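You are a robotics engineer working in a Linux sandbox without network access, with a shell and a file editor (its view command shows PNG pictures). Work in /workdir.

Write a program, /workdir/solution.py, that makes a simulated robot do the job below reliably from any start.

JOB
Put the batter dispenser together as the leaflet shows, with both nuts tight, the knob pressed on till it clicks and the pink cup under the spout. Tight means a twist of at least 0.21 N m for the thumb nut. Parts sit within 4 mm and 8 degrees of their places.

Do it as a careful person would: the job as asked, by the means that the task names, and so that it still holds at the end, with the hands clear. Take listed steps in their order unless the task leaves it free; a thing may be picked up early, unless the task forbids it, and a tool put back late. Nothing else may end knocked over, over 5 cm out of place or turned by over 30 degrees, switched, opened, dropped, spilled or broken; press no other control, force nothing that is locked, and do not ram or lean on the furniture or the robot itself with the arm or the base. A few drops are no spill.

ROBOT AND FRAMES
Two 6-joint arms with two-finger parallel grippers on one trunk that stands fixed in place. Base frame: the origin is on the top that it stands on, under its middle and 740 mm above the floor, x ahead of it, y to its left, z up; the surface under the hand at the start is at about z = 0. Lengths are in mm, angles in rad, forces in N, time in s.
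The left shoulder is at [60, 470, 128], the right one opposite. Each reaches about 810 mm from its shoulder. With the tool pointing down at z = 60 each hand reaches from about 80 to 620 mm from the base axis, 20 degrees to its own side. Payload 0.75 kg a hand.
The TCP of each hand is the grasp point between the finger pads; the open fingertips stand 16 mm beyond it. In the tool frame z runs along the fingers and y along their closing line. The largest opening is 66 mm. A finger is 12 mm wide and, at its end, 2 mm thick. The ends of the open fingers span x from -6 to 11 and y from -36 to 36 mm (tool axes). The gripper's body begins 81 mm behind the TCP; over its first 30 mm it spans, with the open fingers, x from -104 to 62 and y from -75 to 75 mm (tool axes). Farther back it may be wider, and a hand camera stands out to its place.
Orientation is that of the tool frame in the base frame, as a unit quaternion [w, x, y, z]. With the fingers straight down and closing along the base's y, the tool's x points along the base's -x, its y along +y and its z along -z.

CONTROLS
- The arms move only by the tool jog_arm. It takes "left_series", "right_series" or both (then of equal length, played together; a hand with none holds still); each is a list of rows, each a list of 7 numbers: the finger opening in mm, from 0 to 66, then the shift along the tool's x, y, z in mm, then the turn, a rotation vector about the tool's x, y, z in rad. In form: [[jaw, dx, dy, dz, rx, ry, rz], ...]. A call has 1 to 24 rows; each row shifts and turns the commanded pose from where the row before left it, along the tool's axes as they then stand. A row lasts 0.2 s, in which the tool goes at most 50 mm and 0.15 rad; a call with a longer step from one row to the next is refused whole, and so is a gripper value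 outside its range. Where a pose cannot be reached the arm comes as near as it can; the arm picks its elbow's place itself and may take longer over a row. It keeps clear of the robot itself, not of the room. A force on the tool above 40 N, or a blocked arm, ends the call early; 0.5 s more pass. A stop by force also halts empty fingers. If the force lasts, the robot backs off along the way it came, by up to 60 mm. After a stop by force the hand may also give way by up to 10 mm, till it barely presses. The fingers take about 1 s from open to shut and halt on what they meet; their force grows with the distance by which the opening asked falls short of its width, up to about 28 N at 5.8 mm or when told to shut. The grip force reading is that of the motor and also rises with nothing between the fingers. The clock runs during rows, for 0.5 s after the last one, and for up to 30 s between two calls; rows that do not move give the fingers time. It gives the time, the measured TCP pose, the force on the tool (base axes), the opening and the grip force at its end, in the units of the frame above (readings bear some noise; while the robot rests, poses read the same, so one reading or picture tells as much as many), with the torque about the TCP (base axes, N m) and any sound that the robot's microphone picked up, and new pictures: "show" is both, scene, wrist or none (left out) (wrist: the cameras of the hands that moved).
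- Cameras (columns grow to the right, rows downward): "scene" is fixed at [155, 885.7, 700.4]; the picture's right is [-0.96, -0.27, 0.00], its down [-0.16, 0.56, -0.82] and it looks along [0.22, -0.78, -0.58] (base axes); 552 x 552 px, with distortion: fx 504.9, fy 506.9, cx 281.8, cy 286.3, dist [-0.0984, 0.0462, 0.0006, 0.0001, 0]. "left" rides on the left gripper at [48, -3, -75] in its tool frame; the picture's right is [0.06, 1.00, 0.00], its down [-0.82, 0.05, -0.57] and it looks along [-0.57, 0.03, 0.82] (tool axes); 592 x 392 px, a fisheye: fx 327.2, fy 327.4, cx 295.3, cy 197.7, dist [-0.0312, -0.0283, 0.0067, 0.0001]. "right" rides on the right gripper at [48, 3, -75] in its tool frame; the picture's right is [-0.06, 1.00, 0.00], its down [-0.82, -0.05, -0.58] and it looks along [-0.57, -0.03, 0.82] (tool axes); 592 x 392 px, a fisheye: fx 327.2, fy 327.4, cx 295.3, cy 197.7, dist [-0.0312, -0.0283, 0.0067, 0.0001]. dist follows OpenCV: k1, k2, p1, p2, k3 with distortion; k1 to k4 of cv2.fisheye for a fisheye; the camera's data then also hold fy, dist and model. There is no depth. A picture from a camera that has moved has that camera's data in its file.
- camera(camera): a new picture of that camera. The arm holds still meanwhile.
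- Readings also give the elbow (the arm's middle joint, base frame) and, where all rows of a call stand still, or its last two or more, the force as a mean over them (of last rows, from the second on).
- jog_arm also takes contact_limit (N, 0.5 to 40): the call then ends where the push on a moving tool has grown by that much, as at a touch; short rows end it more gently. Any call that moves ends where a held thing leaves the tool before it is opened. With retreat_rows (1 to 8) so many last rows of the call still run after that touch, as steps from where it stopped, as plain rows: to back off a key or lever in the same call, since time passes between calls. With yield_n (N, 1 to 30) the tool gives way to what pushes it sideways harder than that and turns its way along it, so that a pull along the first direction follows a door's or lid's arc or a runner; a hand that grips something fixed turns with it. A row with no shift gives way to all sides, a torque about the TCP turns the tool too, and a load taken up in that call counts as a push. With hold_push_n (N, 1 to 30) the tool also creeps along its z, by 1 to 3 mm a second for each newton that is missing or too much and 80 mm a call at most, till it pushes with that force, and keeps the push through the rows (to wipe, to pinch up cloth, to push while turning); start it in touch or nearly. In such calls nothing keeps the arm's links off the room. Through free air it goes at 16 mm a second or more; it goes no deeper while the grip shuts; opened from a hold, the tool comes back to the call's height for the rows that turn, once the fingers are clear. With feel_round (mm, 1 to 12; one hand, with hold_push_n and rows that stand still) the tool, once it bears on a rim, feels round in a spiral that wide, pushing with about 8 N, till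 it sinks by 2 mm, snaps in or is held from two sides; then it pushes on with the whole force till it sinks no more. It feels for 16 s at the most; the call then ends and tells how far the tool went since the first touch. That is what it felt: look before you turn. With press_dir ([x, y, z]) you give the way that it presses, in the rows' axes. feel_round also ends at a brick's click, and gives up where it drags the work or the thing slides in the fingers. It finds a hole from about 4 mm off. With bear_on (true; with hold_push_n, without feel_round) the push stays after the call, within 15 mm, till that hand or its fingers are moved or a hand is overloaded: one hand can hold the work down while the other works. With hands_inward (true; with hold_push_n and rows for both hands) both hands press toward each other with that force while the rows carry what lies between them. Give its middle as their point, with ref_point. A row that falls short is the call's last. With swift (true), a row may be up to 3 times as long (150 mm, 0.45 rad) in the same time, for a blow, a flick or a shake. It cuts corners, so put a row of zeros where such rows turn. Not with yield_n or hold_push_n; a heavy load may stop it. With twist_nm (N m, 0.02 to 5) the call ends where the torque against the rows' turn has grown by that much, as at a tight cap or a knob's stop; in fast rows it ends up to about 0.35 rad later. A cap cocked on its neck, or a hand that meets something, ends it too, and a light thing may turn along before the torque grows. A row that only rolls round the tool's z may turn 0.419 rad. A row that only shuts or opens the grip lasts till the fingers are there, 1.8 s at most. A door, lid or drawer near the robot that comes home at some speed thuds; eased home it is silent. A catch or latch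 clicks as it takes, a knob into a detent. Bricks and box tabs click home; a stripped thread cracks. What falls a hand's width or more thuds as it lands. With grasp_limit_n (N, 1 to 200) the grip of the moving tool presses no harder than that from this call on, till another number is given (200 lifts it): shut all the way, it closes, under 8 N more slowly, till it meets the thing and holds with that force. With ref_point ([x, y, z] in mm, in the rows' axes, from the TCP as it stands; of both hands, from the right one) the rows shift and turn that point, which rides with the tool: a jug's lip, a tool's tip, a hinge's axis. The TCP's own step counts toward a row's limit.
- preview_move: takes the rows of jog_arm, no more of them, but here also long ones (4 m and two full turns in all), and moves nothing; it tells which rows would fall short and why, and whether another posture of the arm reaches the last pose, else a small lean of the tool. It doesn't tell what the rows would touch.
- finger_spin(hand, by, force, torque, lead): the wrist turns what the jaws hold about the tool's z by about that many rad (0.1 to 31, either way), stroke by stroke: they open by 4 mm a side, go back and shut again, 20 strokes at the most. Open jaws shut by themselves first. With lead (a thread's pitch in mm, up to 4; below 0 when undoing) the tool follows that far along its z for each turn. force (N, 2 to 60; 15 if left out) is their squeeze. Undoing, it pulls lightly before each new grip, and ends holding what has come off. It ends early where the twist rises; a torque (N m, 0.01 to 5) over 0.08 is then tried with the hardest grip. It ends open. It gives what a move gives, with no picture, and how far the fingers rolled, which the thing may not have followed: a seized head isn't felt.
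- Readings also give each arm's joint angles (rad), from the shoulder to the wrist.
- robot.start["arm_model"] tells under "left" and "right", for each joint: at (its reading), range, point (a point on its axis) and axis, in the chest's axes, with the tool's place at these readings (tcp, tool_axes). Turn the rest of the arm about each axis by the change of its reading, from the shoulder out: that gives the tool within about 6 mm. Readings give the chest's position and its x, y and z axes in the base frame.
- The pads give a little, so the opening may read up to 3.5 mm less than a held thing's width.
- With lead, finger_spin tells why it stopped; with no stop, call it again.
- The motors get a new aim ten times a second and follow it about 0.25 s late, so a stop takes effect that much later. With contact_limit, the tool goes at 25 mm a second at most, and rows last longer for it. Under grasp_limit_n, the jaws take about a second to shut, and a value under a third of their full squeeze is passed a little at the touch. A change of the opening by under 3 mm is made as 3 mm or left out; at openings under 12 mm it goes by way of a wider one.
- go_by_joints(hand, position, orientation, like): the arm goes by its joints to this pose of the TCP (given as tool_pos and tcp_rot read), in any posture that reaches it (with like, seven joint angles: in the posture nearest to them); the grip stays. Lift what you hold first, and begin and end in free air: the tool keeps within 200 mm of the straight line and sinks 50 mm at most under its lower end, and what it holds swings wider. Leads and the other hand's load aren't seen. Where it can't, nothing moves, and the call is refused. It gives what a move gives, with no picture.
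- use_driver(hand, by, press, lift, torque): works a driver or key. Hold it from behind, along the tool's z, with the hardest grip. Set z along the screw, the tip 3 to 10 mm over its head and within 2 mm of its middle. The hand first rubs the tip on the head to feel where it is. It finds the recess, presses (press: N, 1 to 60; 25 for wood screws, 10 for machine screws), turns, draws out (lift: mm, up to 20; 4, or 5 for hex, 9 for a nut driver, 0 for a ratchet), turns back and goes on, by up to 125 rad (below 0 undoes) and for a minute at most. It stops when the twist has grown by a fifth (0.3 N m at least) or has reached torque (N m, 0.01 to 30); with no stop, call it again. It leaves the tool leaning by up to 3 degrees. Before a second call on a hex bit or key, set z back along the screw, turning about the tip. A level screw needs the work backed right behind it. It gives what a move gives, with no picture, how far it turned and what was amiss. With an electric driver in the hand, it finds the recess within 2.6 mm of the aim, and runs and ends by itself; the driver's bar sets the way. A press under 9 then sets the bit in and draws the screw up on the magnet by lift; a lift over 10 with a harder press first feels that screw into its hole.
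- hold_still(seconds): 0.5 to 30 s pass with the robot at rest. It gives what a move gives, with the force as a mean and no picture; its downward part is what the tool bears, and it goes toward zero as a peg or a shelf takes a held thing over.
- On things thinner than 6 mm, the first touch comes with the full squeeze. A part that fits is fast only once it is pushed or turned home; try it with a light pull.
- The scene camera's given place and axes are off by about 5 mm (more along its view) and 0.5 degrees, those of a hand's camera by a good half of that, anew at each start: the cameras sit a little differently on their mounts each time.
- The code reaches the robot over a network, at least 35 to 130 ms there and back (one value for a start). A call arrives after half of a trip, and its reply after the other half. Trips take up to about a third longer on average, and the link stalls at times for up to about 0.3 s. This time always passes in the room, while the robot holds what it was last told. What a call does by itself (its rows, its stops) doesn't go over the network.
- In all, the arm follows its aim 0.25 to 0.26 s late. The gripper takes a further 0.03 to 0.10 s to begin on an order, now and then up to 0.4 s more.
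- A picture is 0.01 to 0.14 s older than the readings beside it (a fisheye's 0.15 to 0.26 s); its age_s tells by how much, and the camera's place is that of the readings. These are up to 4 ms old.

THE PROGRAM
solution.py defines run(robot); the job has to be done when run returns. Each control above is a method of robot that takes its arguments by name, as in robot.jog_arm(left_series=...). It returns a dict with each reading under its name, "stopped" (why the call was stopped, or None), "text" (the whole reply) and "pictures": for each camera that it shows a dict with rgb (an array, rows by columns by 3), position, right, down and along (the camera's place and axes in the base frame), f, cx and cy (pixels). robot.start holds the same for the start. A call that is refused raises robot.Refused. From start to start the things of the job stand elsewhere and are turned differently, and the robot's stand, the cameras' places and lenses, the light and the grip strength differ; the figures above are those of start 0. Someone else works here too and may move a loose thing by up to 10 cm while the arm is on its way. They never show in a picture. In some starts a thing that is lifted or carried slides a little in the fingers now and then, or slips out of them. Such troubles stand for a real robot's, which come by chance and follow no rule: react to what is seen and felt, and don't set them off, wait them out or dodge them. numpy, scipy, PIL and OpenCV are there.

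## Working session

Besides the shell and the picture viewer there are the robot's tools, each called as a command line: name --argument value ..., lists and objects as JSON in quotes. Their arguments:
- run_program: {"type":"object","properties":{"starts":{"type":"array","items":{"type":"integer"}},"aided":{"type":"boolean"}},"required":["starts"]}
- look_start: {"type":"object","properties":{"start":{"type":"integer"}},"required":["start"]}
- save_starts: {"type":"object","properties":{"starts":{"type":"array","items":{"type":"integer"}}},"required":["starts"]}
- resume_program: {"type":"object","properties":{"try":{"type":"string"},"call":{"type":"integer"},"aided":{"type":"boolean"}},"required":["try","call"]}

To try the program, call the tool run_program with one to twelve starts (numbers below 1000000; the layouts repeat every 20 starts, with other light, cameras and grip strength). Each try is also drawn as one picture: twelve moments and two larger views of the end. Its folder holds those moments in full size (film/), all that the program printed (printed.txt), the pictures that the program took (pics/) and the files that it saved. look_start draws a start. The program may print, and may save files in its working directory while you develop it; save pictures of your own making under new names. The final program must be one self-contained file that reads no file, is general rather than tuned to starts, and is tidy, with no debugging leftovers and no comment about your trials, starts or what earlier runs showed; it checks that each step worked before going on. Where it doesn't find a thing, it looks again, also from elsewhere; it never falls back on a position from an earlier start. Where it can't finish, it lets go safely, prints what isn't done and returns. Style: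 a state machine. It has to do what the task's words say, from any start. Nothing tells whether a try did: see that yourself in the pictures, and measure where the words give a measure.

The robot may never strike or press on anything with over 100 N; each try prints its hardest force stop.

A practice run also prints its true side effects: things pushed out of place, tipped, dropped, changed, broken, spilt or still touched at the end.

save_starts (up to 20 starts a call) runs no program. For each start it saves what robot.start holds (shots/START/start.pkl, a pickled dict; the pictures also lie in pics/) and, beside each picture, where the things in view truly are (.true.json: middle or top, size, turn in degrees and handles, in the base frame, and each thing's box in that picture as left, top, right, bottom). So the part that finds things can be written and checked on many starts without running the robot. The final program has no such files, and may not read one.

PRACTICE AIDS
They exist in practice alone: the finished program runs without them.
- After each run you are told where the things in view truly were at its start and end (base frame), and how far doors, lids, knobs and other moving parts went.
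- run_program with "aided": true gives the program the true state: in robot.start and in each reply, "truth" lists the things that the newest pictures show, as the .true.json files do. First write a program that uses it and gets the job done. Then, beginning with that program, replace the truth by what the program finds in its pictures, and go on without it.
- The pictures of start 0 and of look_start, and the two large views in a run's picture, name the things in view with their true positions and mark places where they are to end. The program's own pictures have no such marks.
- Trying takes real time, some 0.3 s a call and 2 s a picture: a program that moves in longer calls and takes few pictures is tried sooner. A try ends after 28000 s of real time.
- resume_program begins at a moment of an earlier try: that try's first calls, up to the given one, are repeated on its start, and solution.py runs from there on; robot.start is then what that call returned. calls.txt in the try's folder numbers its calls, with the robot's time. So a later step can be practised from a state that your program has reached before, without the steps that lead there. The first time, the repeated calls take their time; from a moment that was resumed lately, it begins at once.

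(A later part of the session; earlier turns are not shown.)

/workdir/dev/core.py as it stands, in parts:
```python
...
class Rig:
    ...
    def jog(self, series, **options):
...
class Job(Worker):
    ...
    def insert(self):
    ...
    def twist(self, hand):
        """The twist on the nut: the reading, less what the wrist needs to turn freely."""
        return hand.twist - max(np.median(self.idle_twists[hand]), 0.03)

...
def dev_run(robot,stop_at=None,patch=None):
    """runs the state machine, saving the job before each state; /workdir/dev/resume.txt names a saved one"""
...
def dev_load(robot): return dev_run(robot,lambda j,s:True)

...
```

```bash
cd /workdir; cat src/50_view.py src/82_stand.py; sed -n 110,160p dev/debug.py; cat dev/stub_drop.py
```

```text
# ------------------------------------------------------------------------- pictures

COARSE = 5
GREEN, WOOD = np.array([-0.22, -0.13]), np.array([0.13, -0.27])


def sample(image, pixels):
    flat = np.asarray(pixels, np.float32).reshape(-1, 2)
    padded = np.vstack([flat, np.zeros((256 - len(flat) % 256, 2), np.float32)]).reshape(-1, 256, 2)
    out = cv2.remap(image, padded, None, cv2.INTER_LINEAR, borderMode=cv2.BORDER_REPLICATE)
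    return out.reshape(padded.size // 2, -1)[:len(flat)].reshape(pixels.shape[:-1] + image.shape[2:])


def structure(image, blur):
    """The direction of the edges at each pixel, at twice its angle, and their energy."""
    gx, gy = [np.atleast_3d(cv2.Sobel(image, cv2.CV_32F, i, 1 - i, scale=1 / 8)) for i in (1, 0)]
    return cv2.GaussianBlur(np.dstack([(gx * gx - gy * gy).sum(2), 2 * (gx * gy).sum(2), (gx * gx + gy * gy).sum(2)]), (0, 0), blur)


def colour_cast(counts, near, reach):
    """How far the two commonest hues (logarithms of red and blue over green) lie from those of the table and the board."""
    counts = np.sqrt(cv2.GaussianBlur(counts.astype(np.float32), (0, 0), 2.5) + 1)
    steps = np.arange(-reach, reach + 0.005, 0.01)
    casts = near + np.stack(np.meshgrid(steps, steps), -1).reshape(-1, 2)
    return casts[np.argmax(np.prod([sample(counts, 100 * (hue + casts + 1)) for hue in (GREEN, WOOD)], 0))]


def camera_pose(picture):
    u, _, v = np.linalg.svd(np.c_[picture["right"], picture["down"], picture["along"]])
    return pose(picture["position"], u @ v)


class View:
    """One picture of a hand's camera, with the postures and openings of the arms, and a small shake of its own."""

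    def __init__(self, picture, owner, joints, openings):
        self.owner, self.joints, self.openings = owner, joints, openings
        self.rgb, self.distortion, self.shake = np.asarray(picture["rgb"]), np.array(picture["dist"], float), np.eye(4)
        self.focal, self.centre = np.array([picture["f"], picture["fy"]]), np.array([picture["cx"], picture["cy"]])
        self.image = cv2.GaussianBlur(16 * np.sqrt(self.rgb.astype(np.float32) + 8), (0, 0), 0.7)
        self.free = np.zeros(self.rgb.shape[:2], np.float32)
        self.free[3:-3, 3:-3] = 1
        self.locate()
        self.mask_fingers()

    def locate(self):
        self.pose = self.owner.tool(self.joints[self.owner]) @ self.owner.mount @ self.shake
        self.eye = self.pose[:3, 3]

    def mask_fingers(self):
        rows, columns = np.indices(self.free.shape)
        hidden = (np.hypot(columns - self.centre[0], rows - self.centre[1]) > 0.95 * self.focal[0]).astype(np.uint8)
        for hull in finger_hulls(round(self.openings[self.owner])):
            points = local(self.owner.mount, hull.skin(4))
            points = points[points[:, 2] > 0.3 * norm(points)]
            if len(points) > 2:
                cv2.fillConvexPoly(hidden, cv2.convexHull(self.pixels(points).round().astype(np.int32)), 1)
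        self.free *= 1 - cv2.dilate(hidden, np.ones((7, 7), np.uint8))

    def pixels(self, points):
        k, radius = self.distortion, norm(points[..., :2]) + 1e-9
        angle = np.minimum(np.arctan2(radius, points[..., 2]), 1.5)
        s = angle * angle
        gain = angle * (1 + s * (k[0] + s * (k[1] + s * (k[2] + s * k[3])))) / radius
        return points[..., :2] * gain[..., None] * self.focal + self.centre

    def project(self, points):
        return self.pixels(local(self.pose, points))

    def normals(self, points, tangents):
        pixels = self.project(points)
        along = unit(self.project(points + 0.1 * tangents) - pixels)
        return pixels, np.stack([along[..., 1], -along[..., 0]], -1)

    def slopes(self, points, normals):
        """Pixels along the normals for each motion of the points about the origin."""
        moved = self.project(points[:, None] + 0.01 * np.eye(3)) - self.project(points)[:, None]
        gain = (moved * normals[:, None]).sum(2) / 0.01
        return np.c_[gain, np.cross(points, gain)]

    def tints(self):
        """A mask, 0 to 255, for each colour of the scene."""
        logs = np.log(cv2.GaussianBlur(self.rgb.astype(np.float32), (0, 0), 0.8) + 4)
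        hues = logs[..., ::2] - logs[..., 1:2]
        level = logs.max(2) - np.percentile(logs.max(2)[self.free > 0], 70)
        counts = np.histogram2d(*hues[(level > -0.6) & (self.free > 0)].T[::-1], 201, [(-1.005, 1.005)] * 2)[0]
        self.owner.hues += counts
        warm, cool = (hues - colour_cast(counts, colour_cast(self.owner.hues, 0, 0.55), 0.04)).transpose(2, 0, 1)
        lit, yellow = level > -0.85, warm - cool
        neutral = (abs(yellow) < 0.25) & (warm > -0.11) & (warm < 0.25)
        masks = dict(green=lit & (warm < -0.13) & (cool < 0.02), wood=lit & (yellow > 0.25) & (warm < 0.4) & (cool < -0.12),
                     pale=neutral & (level > -0.45), steel=neutral, black=~lit & (abs(warm) < 0.3) & (abs(yellow) < 0.3),
                     blue=(level > -1.2) & (yellow < -0.35), red=(warm > 0.45) & (cool < 0.12 * warm) & (cool > -0.3 * warm),
                     pink=(warm > 0.3) & (cool > 0.1 * warm))
        tensor = structure(logs.mean(2, keepdims=True), 1.5)
        masks["glint"] = np.clip(np.sqrt((tensor[..., 2] - norm(tensor[..., :2])).clip(0) / 2) / 0.02 - 0.6, 0, 1)
        return {name: (255 * mask * self.free).astype(np.uint8) for name, mask in masks.items()}

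    def shores(self):
        """A picture whose only edges lie between wood and table."""
        green, wood = [cv2.distanceTransform((cv2.blur(self.tints[name], (5, 5)) < 178).astype(np.uint8), cv2.DIST_L2, 3)
                       for name in ("green", "wood")]
        return np.clip(green - wood, -3, 3)[..., None] * 10

    def edges(self, pixels, normals, reach):
        """Distance along each normal to the likeliest edge, and that edge's strength."""
        image = self.image if reach < COARSE else self.shores
        span = int(np.ceil(2 * reach)) + 2
        steps = np.arange(-span, span + 0.1, 0.5)
        across = pixels[:, None] + steps[:, None] * normals[:, None]
        along = (normals[:, ::-1] * [-1, 1])[:, None]
        profile = sum(sample(image, across + k * along) for k in (-1, 0, 1)) / 3
        strength, steps = norm(profile[:, 2:] - profile[:, :-2]), steps[2:-2]
        a, b, c = strength[:, :-2], strength[:, 1:-1], strength[:, 2:]
        merit = np.where((b > a) & (b >= c), b / (b + 10) * np.exp(-0.5 * (steps / reach) ** 2), 0)
        best = (np.arange(len(pixels)), merit.argmax(1))
        a, b, c = a[best], b[best], c[best]
        return steps[best[1]] + 0.25 * (a - c) / np.minimum(a - 2 * b + c, -1e-6), np.where(merit[best] > 0, b, 0)

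    @functools.lru_cache(30)
    def grain(self, blur, glint):
        tensor = structure(cv2.GaussianBlur(self.tints["glint"].astype(np.float32), (0, 0), 2) / 6.4 if glint else self.image, 0.7)
        return cv2.GaussianBlur(tensor[..., :2] / (tensor[..., 2:] + 25) * self.free[..., None], (0, 0), blur)

    def agreement(self, pixels, normals, blur, glint=False):
        """How well the picture's edges near the pixels lie across the normals, -1 to 1."""
        grain = sample(self.grain(blur, glint), pixels)
        nx, ny = normals[..., 0], normals[..., 1]
        return grain[..., 0] * (nx * nx - ny * ny) + grain[..., 1] * 2 * nx * ny

    def match(self, pixels, normals, search, glint):
        """Slides an outline over the picture, whole if the search is wide, else side by side: distances and weights."""
        steps = np.linspace(-search, search, 25 if search > 8 else 17)
        shifts = np.stack(np.meshgrid(steps, steps), -1).reshape(-1, 2)
        merits = self.agreement(pixels + shifts[:, None], normals, 1.5 if search > 8 else 0.5, glint)
        out = pixels - pixels.mean(0)
        sides = (np.arctan2(out[:, 1], out[:, 0]) * 3 / np.pi + 3).astype(int) * (search <= 8 and len(pixels) > 90)
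        miss, weight = np.zeros((2, len(pixels)))
        for side in np.unique(sides):
            merit = merits[:, sides == side].mean(1) * (1 - 0.1 * (norm(shifts) / search) ** 2)
            miss[sides == side] = normals[sides == side] @ shifts[merit.argmax()]
            weight[sides == side] = 0.1 * max(merit.max() - 0.15, 0)
        return miss, weight


# -------------------------------------------------------------------------- the stand
# A nut is spun with the fingers straight down, and both hands have to reach the middle. A stand that is
# too far off for that, or not level, is taken to a better site by its posts.
# The functions here take one pose of the stand or a stack of them.

NUT_REACH, MIDDLE_REACH, LIFTING_REACH, TAKE_UP, CARRIED = 505.0, np.array([600.0, 575.0]), 590.0, 12.0, 7.0
FEET = np.array([(x, y, 0) for x in (-100, 100) for y in (-50, 50)])
LATTICE, LATTICE_STEP = np.array(list(itertools.product(range(-24, 13), range(-14, 15), range(-13, 14)))), np.array([15, 15, 10 * DEG])


def place_each(frames, points):
    return np.asarray(points, float) @ frames[..., :3, :3].swapaxes(-1, -2) + frames[..., None, :3, 3]


def levelled(frame):
    return pose(np.r_[frame[:2, 3], BOARD_TOP], swing(frame[:3, 2], Z) @ frame[:3, :3])


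def reaches(rig, frames):
    """How far the two posts and the middle lie from each shoulder."""
    spots = place_each(frames, [POST_SPAN * X, -POST_SPAN * X, 0 * X])
    return np.array([norm((spots - hand.shoulder())[..., :2]).T for hand in rig.hands])


def out_of_reach(rig, frames):
    """By how much the work on the stand lies too far from the shoulders."""
    far = reaches(rig, frames)
    return np.maximum(far[:, :2].min(0).max(0) - NUT_REACH, (far[:, 2].T - MIDDLE_REACH).max(-1))


def insets(board, frames):
    """How far each foot is from the board's edge, below zero beside the board."""
    return (BOARD_HALF - abs(local(board.frame, place_each(frames, FEET))[..., :2])).min(-1)


def plate_gaps(frames, part):
    """How far the plate lies from what stands up of a part, seen from above."""
    cloud = place(part.frame, part.skin)
    cloud = cloud[(cloud[:, 2] < 120) & (cloud[:, 2] > (BOARD_TOP + 4 if part.name == "board" else -20))]
    cloud = np.unique((cloud / 6).round() * [6, 6, 0], axis=0)
    return np.hstack([norm((abs(place_each(np.linalg.inv(some), cloud)[..., :2]) - PLATE_HALF).clip(0)).min(-1)
                      for some in np.array_split(frames, 1 + len(frames) // 500)])


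def slides(planner, stand, first):
    """Ways over a lattice from a pose to good sites, the left hand at the first post: (cost, poses, small parts in the way) each."""
    frames = np.tile(levelled(first), (len(LATTICE), 1, 1))
    frames[:, :3, :3] = Rotation.from_rotvec((LATTICE * LATTICE_STEP)[:, 2:] * Z).as_matrix() @ frames[0, :3, :3]
    frames[:, :2, 3] += (LATTICE * LATTICE_STEP)[:, :2]
    far, feet, here = reaches(planner.rig, frames), insets(planner.board, frames), norm(LATTICE) == 0
    beyond_lift, far, off = (far[[1, 1, 0, 0], [1, 1, 0, 0]].T - LIFTING_REACH).clip(0), np.maximum(far[0, 0], far[1, 1]), feet < 4
    keep = (far < max(far[here][0], 620) + 15) & (off <= off[here]).all(1) & (frames[:, 0, 3] > 170)
    cells, frames, far, feet, off, beyond_lift = [values[keep] for values in (LATTICE, frames, far, feet, off, beyond_lift)]
    start = here[keep].argmax()
    gaps = {part: plate_gaps(frames, part) for part in planner.world.parts if part is not stand}
    met = {part: gap < min(gap[start] - 1, 13) for part, gap in gaps.items()}
    small = sum(hit for part, hit in met.items() if part.name in SMALL)
    blocked = np.any([hit for part, hit in met.items() if part.name not in SMALL], 0)
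    room = np.min([np.where(met[part], ROOMY, gap) for part, gap in gaps.items() if part is not planner.board], 0)
    toll = (1 + 8 * small + (far - 560).clip(0) / 40 + (30 - room).clip(0) / 10) * (1 + 5 * (off & (feet > -20)).any(1))
    pairs = cKDTree(cells).query_pairs(1.8, output_type="ndarray")
    a, b = np.vstack([pairs, pairs[:, ::-1]]).T
    a, b = np.array([a, b])[:, ~blocked[b] & (off[b] <= off[a]).all(1)]
    dragged_onto_board = ((feet[b].clip(-20, 4) - feet[a].clip(-20, 4)).clip(0) * beyond_lift[a]).sum(1)
    lengths = norm((cells[a] - cells[b]) * [0.075, 0.075, 0.12]) * (toll[a] + toll[b]) / 2 + dragged_onto_board / 300
    costs, before = shortest_path(csr_matrix((lengths, (a, b)), (len(cells),) * 2), indices=start, return_predecessors=True)
    reach = out_of_reach(planner.rig, frames)
    costs += small + (45 - room).clip(0) / 15 + (reach + 30).clip(0) / 30 + (18 - feet.min(1)).clip(0) / 10
    costs[off.any(1) | (reach > -5)] = np.inf
    for _ in range(20):
        chain = [costs.argmin()]
        if np.isfinite(costs[chain[0]]):
            while chain[0] != start:
                chain.insert(0, before[chain[0]])
            yield costs[chain[-1]], frames[chain], [part for part, hit in met.items() if hit[chain].any()]
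            costs[norm(cells - cells[chain[-1]]) < 2.1] = np.inf


def post_holds(planner, spaces, frames, ends):
    """A hold for each hand on its post that serves through all the poses, or None. The hand that reaches farther chooses first."""
    grip, chosen, clear = GRIPS["stand"][0], {}, []
    holds = [hold_at(grip, pitch * DEG, 1, heading * DEG) for pitch in grip.pitches for heading in range(0, 360, 15)]
    samples = frames[np.linspace(0, len(frames) - 1, 2 + len(frames) // 4).astype(int)]
    for side in np.argsort(-reaches(planner.rig, frames[0]).diagonal()):
        hand, options = planner.rig.hands[side], []
        for hold in ends[side] @ holds:
            within = norm(backed(frames @ hold, TOOL)[:, :3, 3] - hand.shoulder()).max() < STRETCHED - 5
            if within and all(space.along([frame @ hold], 20) for space, frame in zip(clear, samples)):
                options.append((hold, [backed(frames[0] @ hold, APPROACH), *(frames @ hold), backed(frames[-1] @ hold, APPROACH)]))
        found = planner.best(spaces[side], options, 10)
        if not found:
            return None
        chosen[hand] = found[1]
        arms = [hand.links(min(hand.postures(tool), key=discomfort)) for tool in samples @ found[1]]
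        clear = [Space(planner.rig.other(hand), planner.board, [arm_skin(arm, gape(grip))], gape(grip)) for arm in arms]
    return chosen


def stand_passage(planner, stand):
    """The best way for the stand, or else the first part of one, that the hands can follow: (poses, holds, parts in the way), or None."""
    spaces = [planner.space(hand, gape(stand.grip), [stand], True) for hand in planner.rig.hands]
    ways = sorted((way for spin in stand.spins() for way in slides(planner, stand, stand.frame @ spin)), key=lambda way: way[0])
    for share, (_, frames, in_way) in itertools.product((1, 0.6, 0.35, 0.2, 0.12), ways):
        frames, flip = frames[:int(share * len(frames)) + 1], inverse(frames[0]) @ levelled(stand.frame)
        holds = len(frames) > 1 and post_holds(planner, spaces, np.array([stand.frame @ flip, *frames]), stand.spins())
        if holds:
            return frames @ flip, {hand: flip @ hold for hand, hold in holds.items()}, in_way
    return None



# ---- own drops, to test the recovery
DROP={}
_jog=Rig.jog
def _dropjog(s,series,**o):
    h=DROP.get('hand')
    if h in series:
        rows=np.array(series[h]);rows[max(DROP['left'],0):,0]=DROP['open'];DROP['left']-=len(rows);series={**series,h:rows}
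    return _jog(s,series,**o)
Rig.jog=_dropjog
_go=Worker.go
def _dropgo(s,hand,goal,jaw=None):
    part=s.load(hand);k=len(getattr(s,'mounted',()))
    if part and k in DROP.get('steps',()) and s.stand_ready and travel(hand.joints,goal)>80:
        DROP['steps'].remove(k);n=max(travel(hand.joints,goal)/35,4)
        DROP.update(hand=hand,left=int(DROP['dice'].uniform(0,1.1)*n),open=min(66,hand.opening+14));log('DROP',part.name,DROP['left'],'of',int(n))
        try: _go(s,hand,goal,jaw)
        finally: DROP['hand']=None
        if hand.opening<part.grip.width+3 and part.name!='funnel': s.rig.set_jaws([hand],DROP['open'])
        s.rig.set_jaws([hand],0);raise Trouble('dropped on purpose')
    _go(s,hand,goal,jaw)
Worker.go=_dropgo
def arm_drops(count):
    seed=int(os.getcwd().split('start')[-1]);DROP['dice']=np.random.default_rng(seed);DROP['steps']=set(DROP['dice'].permutation(9)[:count].tolist());log('DROPS',DROP['steps'])
import sys;sys.path.insert(0,'/workdir/dev')
from core import *
def run(robot):
    arm_drops(4)
    dev_run(robot,lambda j,s:j.counts['troubles',len(j.mounted)]>4)
```

```bash
cd /workdir; sed -n 1,88p dev/debug.py; ls runs/059_start1213/states | grep -E "tighten"; grep -h "twists" runs/059_*/log.txt | cut -c1-200
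```

```text
import os,pickle,time
np.set_printoptions(precision=1,suppress=True,linewidth=200)
_T0=time.time();_N=[0]
def log(*a):
    with open('log.txt','a') as f: print('%4d %4.0f'%(_N[0],time.time()-_T0),*a,file=f)
def describe(p): return '%s %s deg'%(p[:3,3],turn_of(p[:3,:3])/DEG)
_K=[0]
def debug_views(w,views,parts):
    ims=[]
    for v in views:
        p=parts[0];at=p.pose_at(v.joints);c=place(at,p.middle);s=float(np.clip(norm(v.eye-c)/327*400/(2.3*p.reach+25),0.8,3))
        im=cv2.resize((255*(v.rgb[...,::-1]/255.)**0.65).astype(np.uint8),None,fx=s,fy=s,interpolation=cv2.INTER_CUBIC)
        for q in parts:
            P,uv,n=w.world.visible(v,q)
            if len(P):
                r,g=v.edges(uv,n,1);ok=(abs(r)<0.9)&(g>3)
                for u,o in zip((uv+.5)*s-.5,ok): cv2.circle(im,tuple(int(x) for x in np.round(u*16)),14,(0,255,0) if o else (0,0,255),-1,cv2.LINE_AA,4)
        x,y=np.clip(v.project(c),0,[592,392])*s;pad=cv2.copyMakeBorder(im,200,200,200,200,0);o=pad[int(y):int(y)+400,int(x):int(x)+400]
        o=np.ascontiguousarray(o[::-1,::-1]);cv2.putText(o,'%d %s %s'%(_N[0],p.name,getattr(v.owner,'name','scene')),(4,16),0,0.55,(0,255,255),1);ims.append(o)
    os.makedirs('dbg',exist_ok=True)
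    for o in ims[:4]: cv2.imwrite('dbg/%03d_%04d.jpg'%(_K[0],_N[0]),o);_K[0]+=1
class Spy:
    """counts calls, keeps the newest truth, logs odd texts"""
    def __init__(s,robot): s.robot=robot;s.start=robot.start;s.Refused=robot.Refused;s.truth=robot.start.get('truth')
    def __getattr__(s,name):
        if name.startswith('__'): raise AttributeError(name)
        f=getattr(s.robot,name)
        def call(**kw):
            _N[0]+=1;r=s.last=f(**kw)
            if r.get('truth'): s.truth=r['truth']
            extra=[l for l in r['text'].split('\n') if not l.startswith(('time_s','left_','right_','chest','truth')) and l.strip() and 'joints allow' not in l and not l.startswith('stops so far')]
            if name!='camera' and (extra or r.get('stopped')): log('  <%s>'%name,r.get('stopped'),' | '.join(extra)[:500])
            return r
        return call
def truth_line(w,*names):
    T=getattr(w.rig.robot,'truth',None) or []
    for t in T:
        if any(n in t['name'].split()[-1] for n in names): log('   TRUTH',t['name'],t.get('centre'),t.get('yaw'),t.get('tilt'),t.get('foot_top_z'))

_pic=Rig.picture
def _picture(s,hand):
    s.robot.last=None;v=_pic(s,hand)
    os.makedirs('views',exist_ok=True);r=s.robot.last;p=dict(r['pictures'][hand.name]);p['rgb']=cv2.imencode('.png',np.asarray(p['rgb']))[1]
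    pickle.dump(dict(picture=p,hand=hand.name,joints={h.name:q for h,q in v.joints.items()},openings={h.name:q for h,q in v.openings.items()},truth=r.get('truth')),open('views/%04d.pkl'%_N[0],'wb'))
    return v
Rig.picture=_picture
def load_views(rig,folder,first=0,last=1e9):
    import glob
    out=[];H={h.name:h for h in rig.hands}
    for f in sorted(glob.glob(folder+'/views/*.pkl')):
        if first<=int(f[-8:-4])<=last:
            d=pickle.load(open(f,'rb'));d['picture']['rgb']=cv2.imdecode(d['picture']['rgb'],1)
            out.append(View(d['picture'],H[d['hand']],{H[k]:q for k,q in d['joints'].items()},{H[k]:q for k,q in d['openings'].items()}));out[-1].truth=d['truth'];out[-1].n=int(f[-8:-4])
    return out
def dev_run(robot,stop_at=None,patch=None):
    """runs the state machine, saving the job before each state; /workdir/dev/resume.txt names a saved one"""
    spy=Spy(robot);f='/workdir/dev/resume.txt'
    if robot.start['time_s']>1:
        job,name,_N[0]=load_job(open(f).read().strip());job.rig.robot=spy;state=getattr(job,name)
        for p in job.stock+[job.board]:
            q=Part(p.name);p.grip,p.solids,p.skin=q.grip,q.solids,q.skin;p.held_solids=getattr(p,"held_solids",q.solids)
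        fix_job(job)
    else: job=Job(spy);state=job.survey
    os.makedirs('states',exist_ok=True)
    while state:
        job.rig.robot=None;pickle.dump((job,state.__name__,_N[0]),open('states/%04d_%s.pkl'%(_N[0],state.__name__),'wb'));job.rig.robot=spy
        log('STATE',state.__name__,job.step and job.step.label)
        if stop_at and stop_at(job,state.__name__): break
        state=job.advance(state) if hasattr(job,'advance') else state()
    return job
_move=Rig.move
TRACE=[False]
def _mv(s,paths,stride=35.0,free=True):
    b={h:(h.joints,h.command,h.slack()) for h in paths}
    _move(s,paths,stride,free)
    for h,p in paths.items():
        if TRACE[0] and travel(p[-1],b[h][0])<25:
            log('       want',(p[-1]-b[h][0])*1e3,'cmd',(h.command-b[h][1])*1e3,'got',(h.joints-b[h][0])*1e3,'slack',b[h][2]*1e3,'play',h.friction(h.joints)[1][:3]*1e3)
Rig.move=_mv
def dev_load(robot): return dev_run(robot,lambda j,s:True)

class _U(pickle.Unpickler):
    def find_class(s,m,n):
        if n=='Step': return _OldStep
        return super().find_class(m,n)
class _OldStep(tuple):
    def __new__(c,*a): return tuple.__new__(c,a)
def load_job(f): return _U(open(f,'rb')).load()
0447_tighten.pkl
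0649_tighten.pkl
 338  587    twists [10. 12. 17. 22. 26. 28. 29. 36.]
 549  869    twists [10. 11. 18. 23. 29. 32. 37.]
 470  741    twists [10. 18. 18. 18. 24. 28. 25. 38. 34.]
 639  989    twists [10.  3.  1.  2. -1.  1.  0.  0.  2.  1. -2. -1.  1.  6. 11. 11. 16. 17. 24. 20. 27. 31. 22. 18. 18. 14. 24. 28. 33. 40.]
 497  853    twists [10.  0.  1.  2. -0.  0.  1.  7. 10. 12. 14. 17. 21. 25. 26. 28. 33. 40.]
 706 1133    twists [10. 24. 27. 25. 35. 37.]
 432  704    twists [10. 21. 23. 27. 29. 33. 43.]
 602  974    twists [10.  4.  1.  0.  3. -1.  2.  2.  2.  4.  1.  0.  2. 15. 12. 16. 22. 28. 28. 27. 22. 15. 15. 12. 20. 29. 36. 35.]
 288  543    twists [10.  3. -0. -1. -1. -0.  1.  3.  3.  0.  2.  5.  7.  6.  2. 16. 12. 14. 19. 26. 35. 32. 36.]
 547  905    twists [10. 17. 23. 22. 33. 32. 30.]
 455  753    twists [10.  5. 11. 19. 21. 20. 26. 32. 36.]
 670 1059    twists [10. -4. -2. -0. -4.  2. -1.  3.  1. -0.  2.  3.  1.  4.  6. 16. 10. 22. 23. 32. 32. 34.]
 395  630    twists [10.  2. -2. -2.  3.  1.  1.  4. 11.  9. 11. 10. 17. 10. 15. 22. 26. 31. 32. 34.]
 575  867    twists [10. 14. 19. 27. 28. 34. 39.]
 414  700    twists [10.  7. 11. 12. 19. 21. 19. 20. 11. 15. 29. 25. 22. 37. 35.]
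 619  999    twists [10. 11. 12. 17. 17. 24. 29. 30. 32. 41.]
```

```bash
cd /workdir; echo /workdir/runs/059_start1213/states/0447_tighten.pkl > dev/resume.txt; cat > solution.py <<'E'
import sys;sys.path.insert(0,'/workdir/dev')
from core import *
import core
def run(robot):
    j=dev_load(robot);h=j.plan.hand;rig=j.rig
    q0=h.joints[5];cmd=[0.];s=-h.side
    def step(a,rows=4):
        r=rig.jog({h:[[0,0,0,0,0,0,a]]+[[0,0,0,0,0,0,0]]*rows});cmd[0]+=a
        h.command=h.command-np.eye(6)[5]*h.side*a
        print('cmd %6.1f q %6.1f lag %5.1f twist %5.2f'%(1e3*cmd[0],1e3*s*(h.joints[5]-q0),1e3*(cmd[0]-s*(h.joints[5]-q0)),h.twist),h.force,r['stopped'] or '',[l for l in r['text'].split('\n') if l.startswith('heard')] or '')
    print('idle',np.round(j.idle_twists[h],2))
    tw=[]
    for i in range(40):
        step(0.04,2);tw.append(j.twist(h))
        if np.mean(tw[-3:])>0.31 and len(tw)>3: break
    for rep in range(2):
        print('BACK')
        for i in range(12): step(-0.004)
        print('FORTH')
        for i in range(12): step(0.004)
    print('UNDO')
    for i in range(24): step(-0.015,3)
E
```

```text
(no output)
```

resume_program --try "059_start1213" --call 447 --aided true

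```text
start 1213: the program ran to its end; ended at 942 s after 82 calls; force stops 0; side effects: yoke nut is still touched; picture: runs/061_start1213/film.png
truly, at the start (base frame, mm): dispenser stand middle [463.0, -128.0, 97.0], turned 4.0 degrees; small pink cup middle [254.0, -56.0, 27.0], turned -25.0 degrees; funnel yoke middle [348.0, 226.0, 28.0], turned -1.0 degrees; batter funnel middle [389.0, -397.0, 80.0], turned -106.0 degrees; valve rod middle [455.0, -246.0, 105.0], turned -91.0 degrees; valve spring middle [499.0, -273.0, 26.0], turned -164.0 degrees; funnel lid middle [198.0, -226.0, 27.0], turned -48.0 degrees; thumb nut middle [186.0, 207.0, 15.0], turned 3.0 degrees; thumb nut middle [354.0, 106.0, 21.0], turned -55.0 degrees; valve knob middle [481.0, 81.0, 25.0], turned -46.0 degrees; dispenser board middle [358.0, -59.0, 20.0], turned -91.0 degrees; dispenser leaflet middle [650.0, 280.0, 133.0], turned -90.0 degrees
truly, at the end (base frame, mm): dispenser stand middle [372.0, -26.0, 103.0], turned -80.0 degrees; small pink cup middle [371.0, -27.0, 53.0], turned -32.0 degrees; funnel yoke middle [372.0, -26.0, 176.0], turned -80.0 degrees; batter funnel middle [387.0, -397.0, 80.0], turned -106.0 degrees; valve rod middle [453.0, -245.0, 105.0], turned -91.0 degrees; valve spring middle [498.0, -273.0, 26.0], turned -164.0 degrees; funnel lid middle [197.0, -225.0, 27.0], turned -48.0 degrees; thumb nut middle [186.0, 207.0, 15.0], turned 3.0 degrees; thumb nut middle [388.0, -119.0, 188.0], turned -164.0 degrees; valve knob middle [480.0, 81.0, 25.0], turned -46.0 degrees; dispenser board middle [357.0, -58.0, 20.0], turned -91.0 degrees; dispenser leaflet middle [650.0, 280.0, 133.0], turned -90.0 degrees
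g  -9.9 twist -0.08 [1.9 2.8 1.4]  
cmd  368.0 q  379.0 lag -11.0 twist -0.05 [3.3 3.2 2.2]  
cmd  364.0 q  377.0 lag -13.0 twist -0.06 [1.8 2.  1.1]  
cmd  360.0 q  375.0 lag -15.0 twist -0.09 [-0.6  0.4 -0.4]  
cmd  356.0 q  371.9 lag -15.9 twist -0.06 [-0.6  0.5  0.1]  
cmd  352.0 q  367.0 lag -15.0 twist -0.17 [3.8 2.4 1.9]  
FORTH
cmd  356.0 q  361.0 lag  -5.0 twist -0.10 [3.2 3.4 1.6]  
cmd  360.0 q  360.0 lag  -0.0 twist  0.04 [3.8 5.7 4.1]  
cmd  364.0 q  359.9 lag   4.1 twist  0.12 [2.  1.3 0. ]  
cmd  368.0 q  360.9 lag   7.1 twist  0.10 [2.7 2.4 0.1]  
cmd  372.0 q  361.0 lag  11.0 twist  0.16 [-1.7 -3.  -2.4]  
cmd  376.0 q  363.0 lag  13.0 twist  0.16 [-1.9 -1.9 -1.2]  
cmd  380.0 q  365.0 lag  15.0 twist  0.23 [2.6 1.8 1.1]  
cmd  384.0 q  367.9 lag  16.1 twist  0.29 [2.7 3.  3.2]  
cmd  388.0 q  371.9 lag  16.1 twist  0.20 [3.4 2.5 1.5]  
cmd  392.0 q  373.9 lag  18.1 twist  0.15 [3.7 3.7 2.1]  
cmd  396.0 q  378.9 lag  17.1 twist  0.27 [1.5 2.1 1.6]  
cmd  400.0 q  381.9 lag  18.1 twist  0.22 [3.2 3.4 1.7]  
UNDO
cmd  385.0 q  381.9 lag   3.1 twist  0.09 [-1.5 -1.8 -1.4]  
cmd  370.0 q  381.0 lag -11.0 twist -0.09 [-1.5 -1.9  0.2]  
cmd  355.0 q  375.0 lag -20.0 twist -0.09 [1.1 1.1 0.6]  
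cmd  340.0 q  363.0 lag -23.0 twist -0.24 [-0.6 -0.6  0.3]  
cmd  325.0 q  347.1 lag -22.1 twist -0.31 [-2.6 -1.4  0.2]  
cmd  310.0 q  333.0 lag -23.0 twist -0.28 [0.3 0.7 0.3]  
cmd  295.0 q  318.0 lag -23.0 twist -0.32 [ 0.4  0.3 -0.3]  
cmd  280.0 q  305.1 lag -25.1 twist -0.31 [-1.7  0.4  0.5]  
cmd  265.0 q  292.0 lag -27.0 twist -0.29 [2.6 3.5 2.5]  
cmd  250.0 q  278.0 lag -28.0 twist -0.30 [-0.2 -1.3  0.6]  
cmd  235.0 q  262.0 lag -27.0 twist -0.26 [-1.6 -1.2  0.4]  
cmd  220.0 q  245.9 lag -25.9 twist -0.27 [-0.3 -0.6 -0.5]  
cmd  205.0 q  228.9 lag -23.9 twist -0.25 [-1.5 -0.8  0.1]  
cmd  190.0 q  212.9 lag -22.9 twist -0.27 [-2.7 -2.   0.2]  
cmd  175.0 q  193.9 lag -18.9 twist -0.24 [-3.8 -1.3  0.8]  
cmd  160.0 q  181.9 lag -21.9 twist -0.22 [-2.8 -1.3  0.4]  
cmd  145.0 q  167.8 lag -22.8 twist -0.20 [-0.4 -1.5 -0.3]  
cmd  130.0 q  145.0 lag -15.0 twist -0.18 [-0.9  0.1  0.4]  
cmd  115.0 q  132.9 lag -17.9 twist -0.21 [-1.4 -2.  -0.6]  
cmd  100.0 q  118.9 lag -18.9 twist -0.20 [-0.8 -0.3  0.5]  
cmd   85.0 q  103.0 lag -18.0 twist -0.18 [-1.5 -1.3 -0.3]  
cmd   70.0 q   88.9 lag -18.9 twist -0.13 [-1.9 -1.1 -1.3]  
cmd   55.0 q   73.0 lag -18.0 twist -0.16 [-2.1 -1.2 -0.1]  
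cmd   40.0 q   55.9 lag -15.9 twist -0.16 [-1.2  0.1  0.2]
```

```bash
cd /workdir; cp final.py solution.py; rm dev/resume.txt; head -50 runs/061_start1213/printed.txt
```

```text
idle [0.1 0.1 0.  0.1 0.1 0.1 0.  0.  0.1]
cmd   40.0 q   29.9 lag  10.1 twist  0.12 [-1.4 -0.9  0.5]  
cmd   80.0 q   69.9 lag  10.1 twist  0.15 [ 1.5  1.9 -0.1]  
cmd  120.0 q  107.9 lag  12.1 twist  0.16 [0.6 1.2 0. ]  
cmd  160.0 q  145.0 lag  15.0 twist  0.19 [-1.5 -0.2 -0.2]  
cmd  200.0 q  181.9 lag  18.1 twist  0.20 [-1.2 -1.   0.4]  
cmd  240.0 q  219.9 lag  20.1 twist  0.28 [-1.1 -0.7  0.6]  
cmd  280.0 q  259.9 lag  20.1 twist  0.29 [-0.6 -0.7  0.4]  
cmd  320.0 q  297.0 lag  23.0 twist  0.35 [3.3 3.6 1.6]  
cmd  360.0 q  331.9 lag  28.1 twist  0.37 [3.7 3.7 2. ]  
cmd  400.0 q  373.9 lag  26.1 twist  0.44 [-2.7 -4.4  0.6]  
BACK
cmd  396.0 q  379.0 lag  17.0 twist  0.26 [4.4 3.4 2.4]  
cmd  392.0 q  382.0 lag  10.0 twist  0.20 [ 0.8 -1.9  0.5]  
cmd  388.0 q  383.9 lag   4.1 twist  0.11 [-1.5 -1.5  0.6]  
cmd  384.0 q  383.9 lag   0.1 twist  0.15 [3.5 2.7 2. ]  
cmd  380.0 q  381.9 lag  -1.9 twist  0.10 [2.8 2.9 0.7]  
cmd  376.0 q  380.8 lag  -4.8 twist  0.08 [2.6 2.3 1. ]  
cmd  372.0 q  377.1 lag  -5.1 twist -0.06 [-0.8 -1.4  0.4]  
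cmd  368.0 q  373.9 lag  -5.9 twist  0.01 [-1.7  0.2 -1.5]  
cmd  364.0 q  370.0 lag  -6.0 twist  0.06 [ 0.  -1.  -0.5]  
cmd  360.0 q  367.0 lag  -7.0 twist -0.02 [-2.3 -2.8  0.4]  
cmd  356.0 q  365.0 lag  -9.0 twist  0.02 [-1.7 -2.9 -0.4]  
cmd  352.0 q  360.0 lag  -8.0 twist -0.03 [1.2 3.3 0.5]  
FORTH
cmd  356.0 q  357.9 lag  -1.9 twist  0.07 [4.5 4.1 2.3]  
cmd  360.0 q  356.0 lag   4.0 twist  0.04 [3.5 3.1 2.2]  
cmd  364.0 q  356.0 lag   8.0 twist  0.09 [4.1 5.1 6.4]  
cmd  368.0 q  357.9 lag  10.1 twist  0.18 [3.4 2.4 5.7]  
cmd  372.0 q  359.9 lag  12.1 twist  0.18 [5.1 4.9 4.7]  
cmd  376.0 q  360.0 lag  16.0 twist  0.18 [4.4 2.6 1.3]  
cmd  380.0 q  361.0 lag  19.0 twist  0.19 [-1.3 -1.4 -0.1]  
cmd  384.0 q  367.0 lag  17.0 twist  0.30 [-1.5 -1.6  0.4]  
cmd  388.0 q  369.9 lag  18.1 twist  0.24 [-1.  -1.6 -0.4]  
cmd  392.0 q  373.9 lag  18.1 twist  0.26 [-2.1 -2.5  0.4]  
cmd  396.0 q  378.9 lag  17.1 twist  0.20 [2.4 2.7 0.2]  
cmd  400.0 q  381.9 lag  18.1 twist  0.30 [3.1 3.8 1.6]  
BACK
cmd  396.0 q  385.9 lag  10.1 twist  0.25 [3.2 3.4 1.8]  
cmd  392.0 q  387.8 lag   4.2 twist  0.11 [3.3 3.2 2.6]  
cmd  388.0 q  387.8 lag   0.2 twist  0.18 [2.  2.1 1.8]  
cmd  384.0 q  385.9 lag  -1.9 twist  0.04 [4.  4.1 1.7]  
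cmd  380.0 q  383.9 lag  -3.9 twist  0.07 [2.4 1.3 2. ]  
cmd  376.0 q  383.9 lag  -7.9 twist  0.07 [2.9 2.8 1.5]  
cmd  372.0 q  381.9 lag  -9.9 twist -0.08 [1.9 2.8 1.4]  
cmd  368.0 q  379.0 lag -11.0 twist -0.05 [3.3 3.2 2.2]  
cmd  364.0 q  377.0 lag -13.0 twist -0.06 [1.8 2.  1.1]  
cmd  360.0 q  375.0 lag -15.0 twist -0.09 [-0.6  0.4 -0.4]  
cmd  356.0 q  371.9 lag -15.9 twist -0.06 [-0.6  0.5  0.1]  
cmd  352.0 q  367.0 lag -15.0 twist -0.17 [3.8 2.4 1.9]  
```

```bash
cd /workdir; echo /workdir/runs/059_start1213/states/0447_tighten.pkl > dev/resume.txt; cat > solution.py <<'E'
import sys;sys.path.insert(0,'/workdir/dev')
from core import *
import core
def run(robot):
    core.TWIST_AIM=1.2;core.TIGHT=1.0
    n=[0]
    def stop(j,s):
        n[0]+=s=='regrip'
        return n[0]>4 or s not in('tighten','regrip','stroke')
    j=dev_run(robot,stop)
E
```

```text
(no output)
```

resume_program --try "059_start1213" --call 447 --aided true

```text
start 1213: the program ran to its end; ended at 945 s after 104 calls; force stops 0; side effects: none; picture: runs/062_start1213/film.png
truly, at the start (base frame, mm): dispenser stand middle [463.0, -128.0, 97.0], turned 4.0 degrees; small pink cup middle [254.0, -56.0, 27.0], turned -25.0 degrees; funnel yoke middle [348.0, 226.0, 28.0], turned -1.0 degrees; batter funnel middle [389.0, -397.0, 80.0], turned -106.0 degrees; valve rod middle [455.0, -246.0, 105.0], turned -91.0 degrees; valve spring middle [499.0, -273.0, 26.0], turned -164.0 degrees; funnel lid middle [198.0, -226.0, 27.0], turned -48.0 degrees; thumb nut middle [186.0, 207.0, 15.0], turned 3.0 degrees; thumb nut middle [354.0, 106.0, 21.0], turned -55.0 degrees; valve knob middle [481.0, 81.0, 25.0], turned -46.0 degrees; dispenser board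 middle [358.0, -59.0, 20.0], turned -91.0 degrees; dispenser leaflet middle [650.0, 280.0, 133.0], turned -90.0 degrees
truly, at the end (base frame, mm): dispenser stand middle [370.0, -26.0, 103.0], turned -82.0 degrees; small pink cup middle [369.0, -27.0, 53.0], turned -33.0 degrees; funnel yoke middle [370.0, -27.0, 176.0], turned -82.0 degrees; batter funnel middle [387.0, -397.0, 80.0], turned -106.0 degrees; valve rod middle [453.0, -245.0, 105.0], turned -91.0 degrees; valve spring middle [498.0, -273.0, 26.0], turned -164.0 degrees; funnel lid middle [197.0, -225.0, 27.0], turned -48.0 degrees; thumb nut middle [186.0, 207.0, 15.0], turned 3.0 degrees; thumb nut middle [384.0, -120.0, 188.0], turned 164.0 degrees; valve knob middle [480.0, 81.0, 25.0], turned -46.0 degrees; dispenser board middle [357.0, -58.0, 20.0], turned -91.0 degrees; dispenser leaflet middle [650.0, 280.0, 133.0], turned -90.0 degrees
Trouble in regrip: the nut is not seen on its stud
```

```bash
cd /workdir; cp final.py solution.py; cat runs/062_start1213/log.txt | cut -c1-170
```

```text
 447    1 STATE tighten the first nut tight
 448    2      twist 0.08 [-1.1 -1.   0.5] [ 1.8 -0.6 22.5] 30.4
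 449    3      twist 0.11 [ 0.7  1.7 -0.7] [ 1.8 -0.5 22.4] 30.4
 450    4      twist 0.17 [0.7 1.2 0.1] [ 1.8 -0.5 22.4] 30.4
 451    5      twist 0.21 [-1.4 -0.2 -0.2] [ 1.8 -0.5 22.4] 30.4
 452    6      twist 0.23 [-0.7 -0.7 -0.2] [ 1.9 -0.2 22.2] 30.4
 453    7      twist 0.26 [-2.7 -3.9 -0.2] [ 2.  -0.2 22.3] 30.4
 454    8      twist 0.33 [-1.1 -1.9  0.4] [ 2.  -0.1 22.4] 30.4
 455   10      twist 0.33 [3.9 1.8 1.1] [ 2.  -0.2 22.2] 30.4
 456   11      twist 0.42 [2.3 1.7 0.4] [ 2.1 -0.3 22.3] 30.4
 457   12      twist 0.43 [ 0.3 -2.4  0.2] [ 2.  -0.2 22.4] 30.4
 458   13      twist 0.45 [4.4 3.7 3.6] [ 2.2 -0.1 22.2] 30.4
 459   14      twist 0.40 [-0.6 -0.9 -1. ] [ 2.5 -0.  22.6] 30.7
 460   16      twist 0.37 [3.5 3.  1.9] [ 2.5 -0.1 22.6] 30.7
 461   17      twist 0.30 [2.9 2.  1.1] [ 2.9 -0.1 22.6] 30.7
 462   18      twist 0.31 [1.1 2.2 0.9] [ 3.1 -0.2 22.4] 30.7
 463   19      twist 0.29 [0.4 0.7 0. ] [ 3.4 -0.1 22.4] 30.7
 464   21      twist 0.21 [-0.6 -1.3  0.2] [ 3.7 -0.1 22.4] 30.7
 465   22      twist 0.20 [0.  1.3 0.3] [ 4.1  0.  22.5] 30.7
 466   24      twist 0.14 [1.2 2.4 0.5] [ 4.6  0.  22.5] 30.4
 466   24    twists [10.  8. 11. 17. 21. 23. 26. 33. 33. 42. 43. 45. 40. 37. 30. 31. 29. 21. 20. 14.]
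 466   24 STATE regrip the first nut tight
 471   28    follow stand 5 0.88 584 [90. 86. 94. 96. 72. 73.]
 471   28    nut [-0.2  0.3 -0. ] [-0. -0.  0.] deg hand [-2.9 -1.4 -0.8] [-0.2 -0.6  0. ] deg stand [373.  -24.4  12.1]
 474   30 STATE tighten the first nut tight
 475   32      twist 0.47 [2.1 1.7 0.1] [ 1.8 -0.6 21.3] 30.4
 476   33      twist 0.53 [ 2.8  1.7 -0.7] [ 1.8 -0.5 21.3] 30.4
 477   34      twist 0.44 [ 1.  -0.5  0.5] [ 1.9 -0.4 21.3] 30.4
 478   35      twist 0.46 [-2.1 -2.7  0. ] [ 2.2 -0.5 21.4] 30.7
 479   37      twist 0.39 [-1.2 -2.5  0.2] [ 2.5 -0.3 21.4] 30.7
 480   38      twist 0.31 [0.6 0.8 0.5] [ 2.6 -0.3 21.4] 30.7
 481   39      twist 0.26 [-0.7 -1.7 -0.3] [ 2.7 -0.3 21.5] 30.7
 482   40      twist 0.21 [3.2 4.3 3.6] [ 2.1 -0.3 21.4] 30.7
 483   42      twist 0.19 [ 1.6  1.4 -1.5] [ 2.2 -0.3 21.5] 30.7
 484   43      twist 0.22 [2.8 2.  0.4] [ 2.5 -0.3 21.5] 30.7
 485   44      twist 0.15 [ 0.8  0.7 -2. ] [ 2.9 -0.1 21.3] 30.4
 486   45      twist 0.08 [-2.2 -1.6 -0.3] [ 3.1 -0.1 21.4] 30.4
 487   47      twist 0.43 [-3.3 -2.6 -3.6] [ 4.2 -0.3 21.6] 30.0
 488   48      twist 0.52 [-0.2 -0.3  0.3] [ 4.1 -0.1 21.6] 30.4
 489   49      twist 0.54 [1.  1.7 0.7] [ 4.4 -0.1 21.6] 30.4
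 490   51      twist 0.46 [-1.5 -0.3 -0.4] [ 4.  -0.2 21.6] 30.4
 491   52      twist 0.39 [-0.4  1.5 -0.9] [ 4.3  0.  21.8] 30.7
 491   52    twists [10. 47. 53. 44. 46. 39. 31. 26. 21. 19. 22. 15.  8. 43. 52. 54. 46. 39.]
 491   52 STATE regrip the first nut tight
 496   55    follow stand 5 0.91 619 [91. 91. 95. 98. 73. 63.]
 496   55    nut [-0.1  0.3 -0. ] [-0. -0.  0.] deg hand [-2.4 -0.8  0. ] [-0.2 -0.6  0. ] deg stand [372.8 -24.5  12.1]
 504   60 STATE tighten the first nut tight
 505   62      twist 0.41 [ 0.3 -2.8  0.6] [ 1.3 -0.3 22.1] 30.0
 506   63      twist 0.51 [5.9 2.2 6.8] [ 1.5 -0.3 22. ] 30.4
 507   64      twist 0.45 [3.6 4.1 4.1] [ 1.2 -0.3 22.1] 30.4
 508   65      twist 0.41 [-1.2 -0.9 -0.3] [ 1.7 -0.3 22.2] 30.4
 509   66      twist 0.37 [ 1.4 -1.5  0.6] [ 2.1 -0.2 22. ] 30.7
 510   67      twist 0.33 [3.  1.2 0.9] [ 2. -0. 22.] 30.7
 511   68      twist 0.31 [2.5 0.7 0.7] [ 2.  0. 22.] 30.7
 512   70      twist 0.29 [2.9 2.1 2.3] [ 1.9  0.  22. ] 30.7
 513   71      twist 0.18 [2.3 1.5 0.4] [ 2.1  0.1 22.1] 30.7
 514   72      twist 0.15 [-2.7 -3.  -0.9] [ 2.5 -0.1 22.1] 30.7
 515   73      twist 0.17 [-2.7 -2.8 -1.8] [ 2.6 -0.2 22.2] 30.4
 516   74      twist 0.09 [-1.9 -1.6 -0.4] [ 2.3 -0.  22.2] 30.4
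 517   76      twist 0.23 [-1.9 -2.8 -1.5] [ 2.5  0.  22.3] 30.0
 518   77      twist 0.35 [1.8 2.4 0.4] [ 2.7 -0.1 22.3] 30.0
 519   79      twist 0.44 [-3.3 -1.7  0.3] [ 2.9  0.1 22.3] 30.0
 520   81      twist 0.50 [-3.3 -2.  -1.4] [ 3.2  0.2 22.4] 30.4
 521   82      twist 0.49 [4.  3.4 6.3] [ 3.2  0.  22.3] 30.4
 522   84      twist 0.44 [-1.5 -1.4  0.5] [ 3.5  0.  22.4] 30.4
 523   85      twist 0.37 [-3.  -1.  -1.4] [ 3.8  0.  22.5] 30.7
 524   87      twist 0.37 [-0.9  0.   0.2] [ 4.4  0.2 22.3] 30.7
 524   87    twists [10. 41. 51. 45. 41. 37. 33. 31. 29. 18. 15. 17.  9. 23. 35. 44. 50. 49. 44. 37. 37.]
 524   87 STATE regrip the first nut tight
 529   90    follow stand 5 0.9 619 [91. 89. 93. 97. 74. 68.]
 529   90    nut [-0.1  0.3 -0. ] [-0. -0.  0.] deg hand [-2.8 -0.8 -0.8] [ 0.2 -0.7 -0. ] deg stand [373.  -24.4  12.1]
 532   93 STATE tighten the first nut tight
 533   95      twist 0.17 [2.5 0.4 0.6] [ 1.3 -0.4 22.4] 30.0
 534   97      twist 0.35 [2.3 1.8 0. ] [ 1.  -0.3 22.5] 30.0
 535   98      twist 0.47 [ 0.1 -1.9  0. ] [ 1.  -0.3 22.5] 30.0
 536   99      twist 0.53 [ 3.9  1.2 -0.4] [ 1.  -0.2 22.5] 30.0
 537  101      twist 0.56 [2.  0.7 0.4] [ 0.9 -0.3 22.5] 30.0
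 538  102      twist 0.52 [2.6 0.9 1.5] [ 0.8 -0.4 22.5] 30.4
 539  104      twist 0.52 [ 2.8 -0.4 -0.3] [ 0.7 -0.5 22.5] 30.4
 540  105      twist 0.42 [ 0.3 -2.4 -0.4] [ 0.6 -0.6 22.5] 30.7
 541  107      twist 0.36 [-2.4 -1.2 -2.7] [ 0.7 -0.9 22.5] 30.7
 542  108      twist 0.14 [-0.8 -2.1 -2.3] [ 0.1 -1.3 22.4] 30.4
 543  109      twist 0.08 [-0.3 -2.5 -2.3] [-0.2 -1.7 22.3] 30.0
 544  111      twist 0.31 [ 2.4 -0.1  0.2] [-2.  -2.1 22.5] 29.7
 545  112      twist 0.32 [ 1.4 -3.6  1.1] [-2.5 -2.1 22.5] 29.7
 546  113      twist 0.31 [-1.2 -6.  -1.2] [-2.7 -2.2 22.6] 29.7
 546  113    twists [10. 17. 35. 47. 53. 56. 52. 52. 42. 36. 14.  8. 31. 32. 31.]
 546  113 STATE regrip the first nut tight
 551  117    follow stand 5 0.75 631 [74. 76. 22. 49. 37. 29.]
 551  117 TROUBLE the nut is not seen on its stud 
 551  117 STATE recover the first nut tight
```

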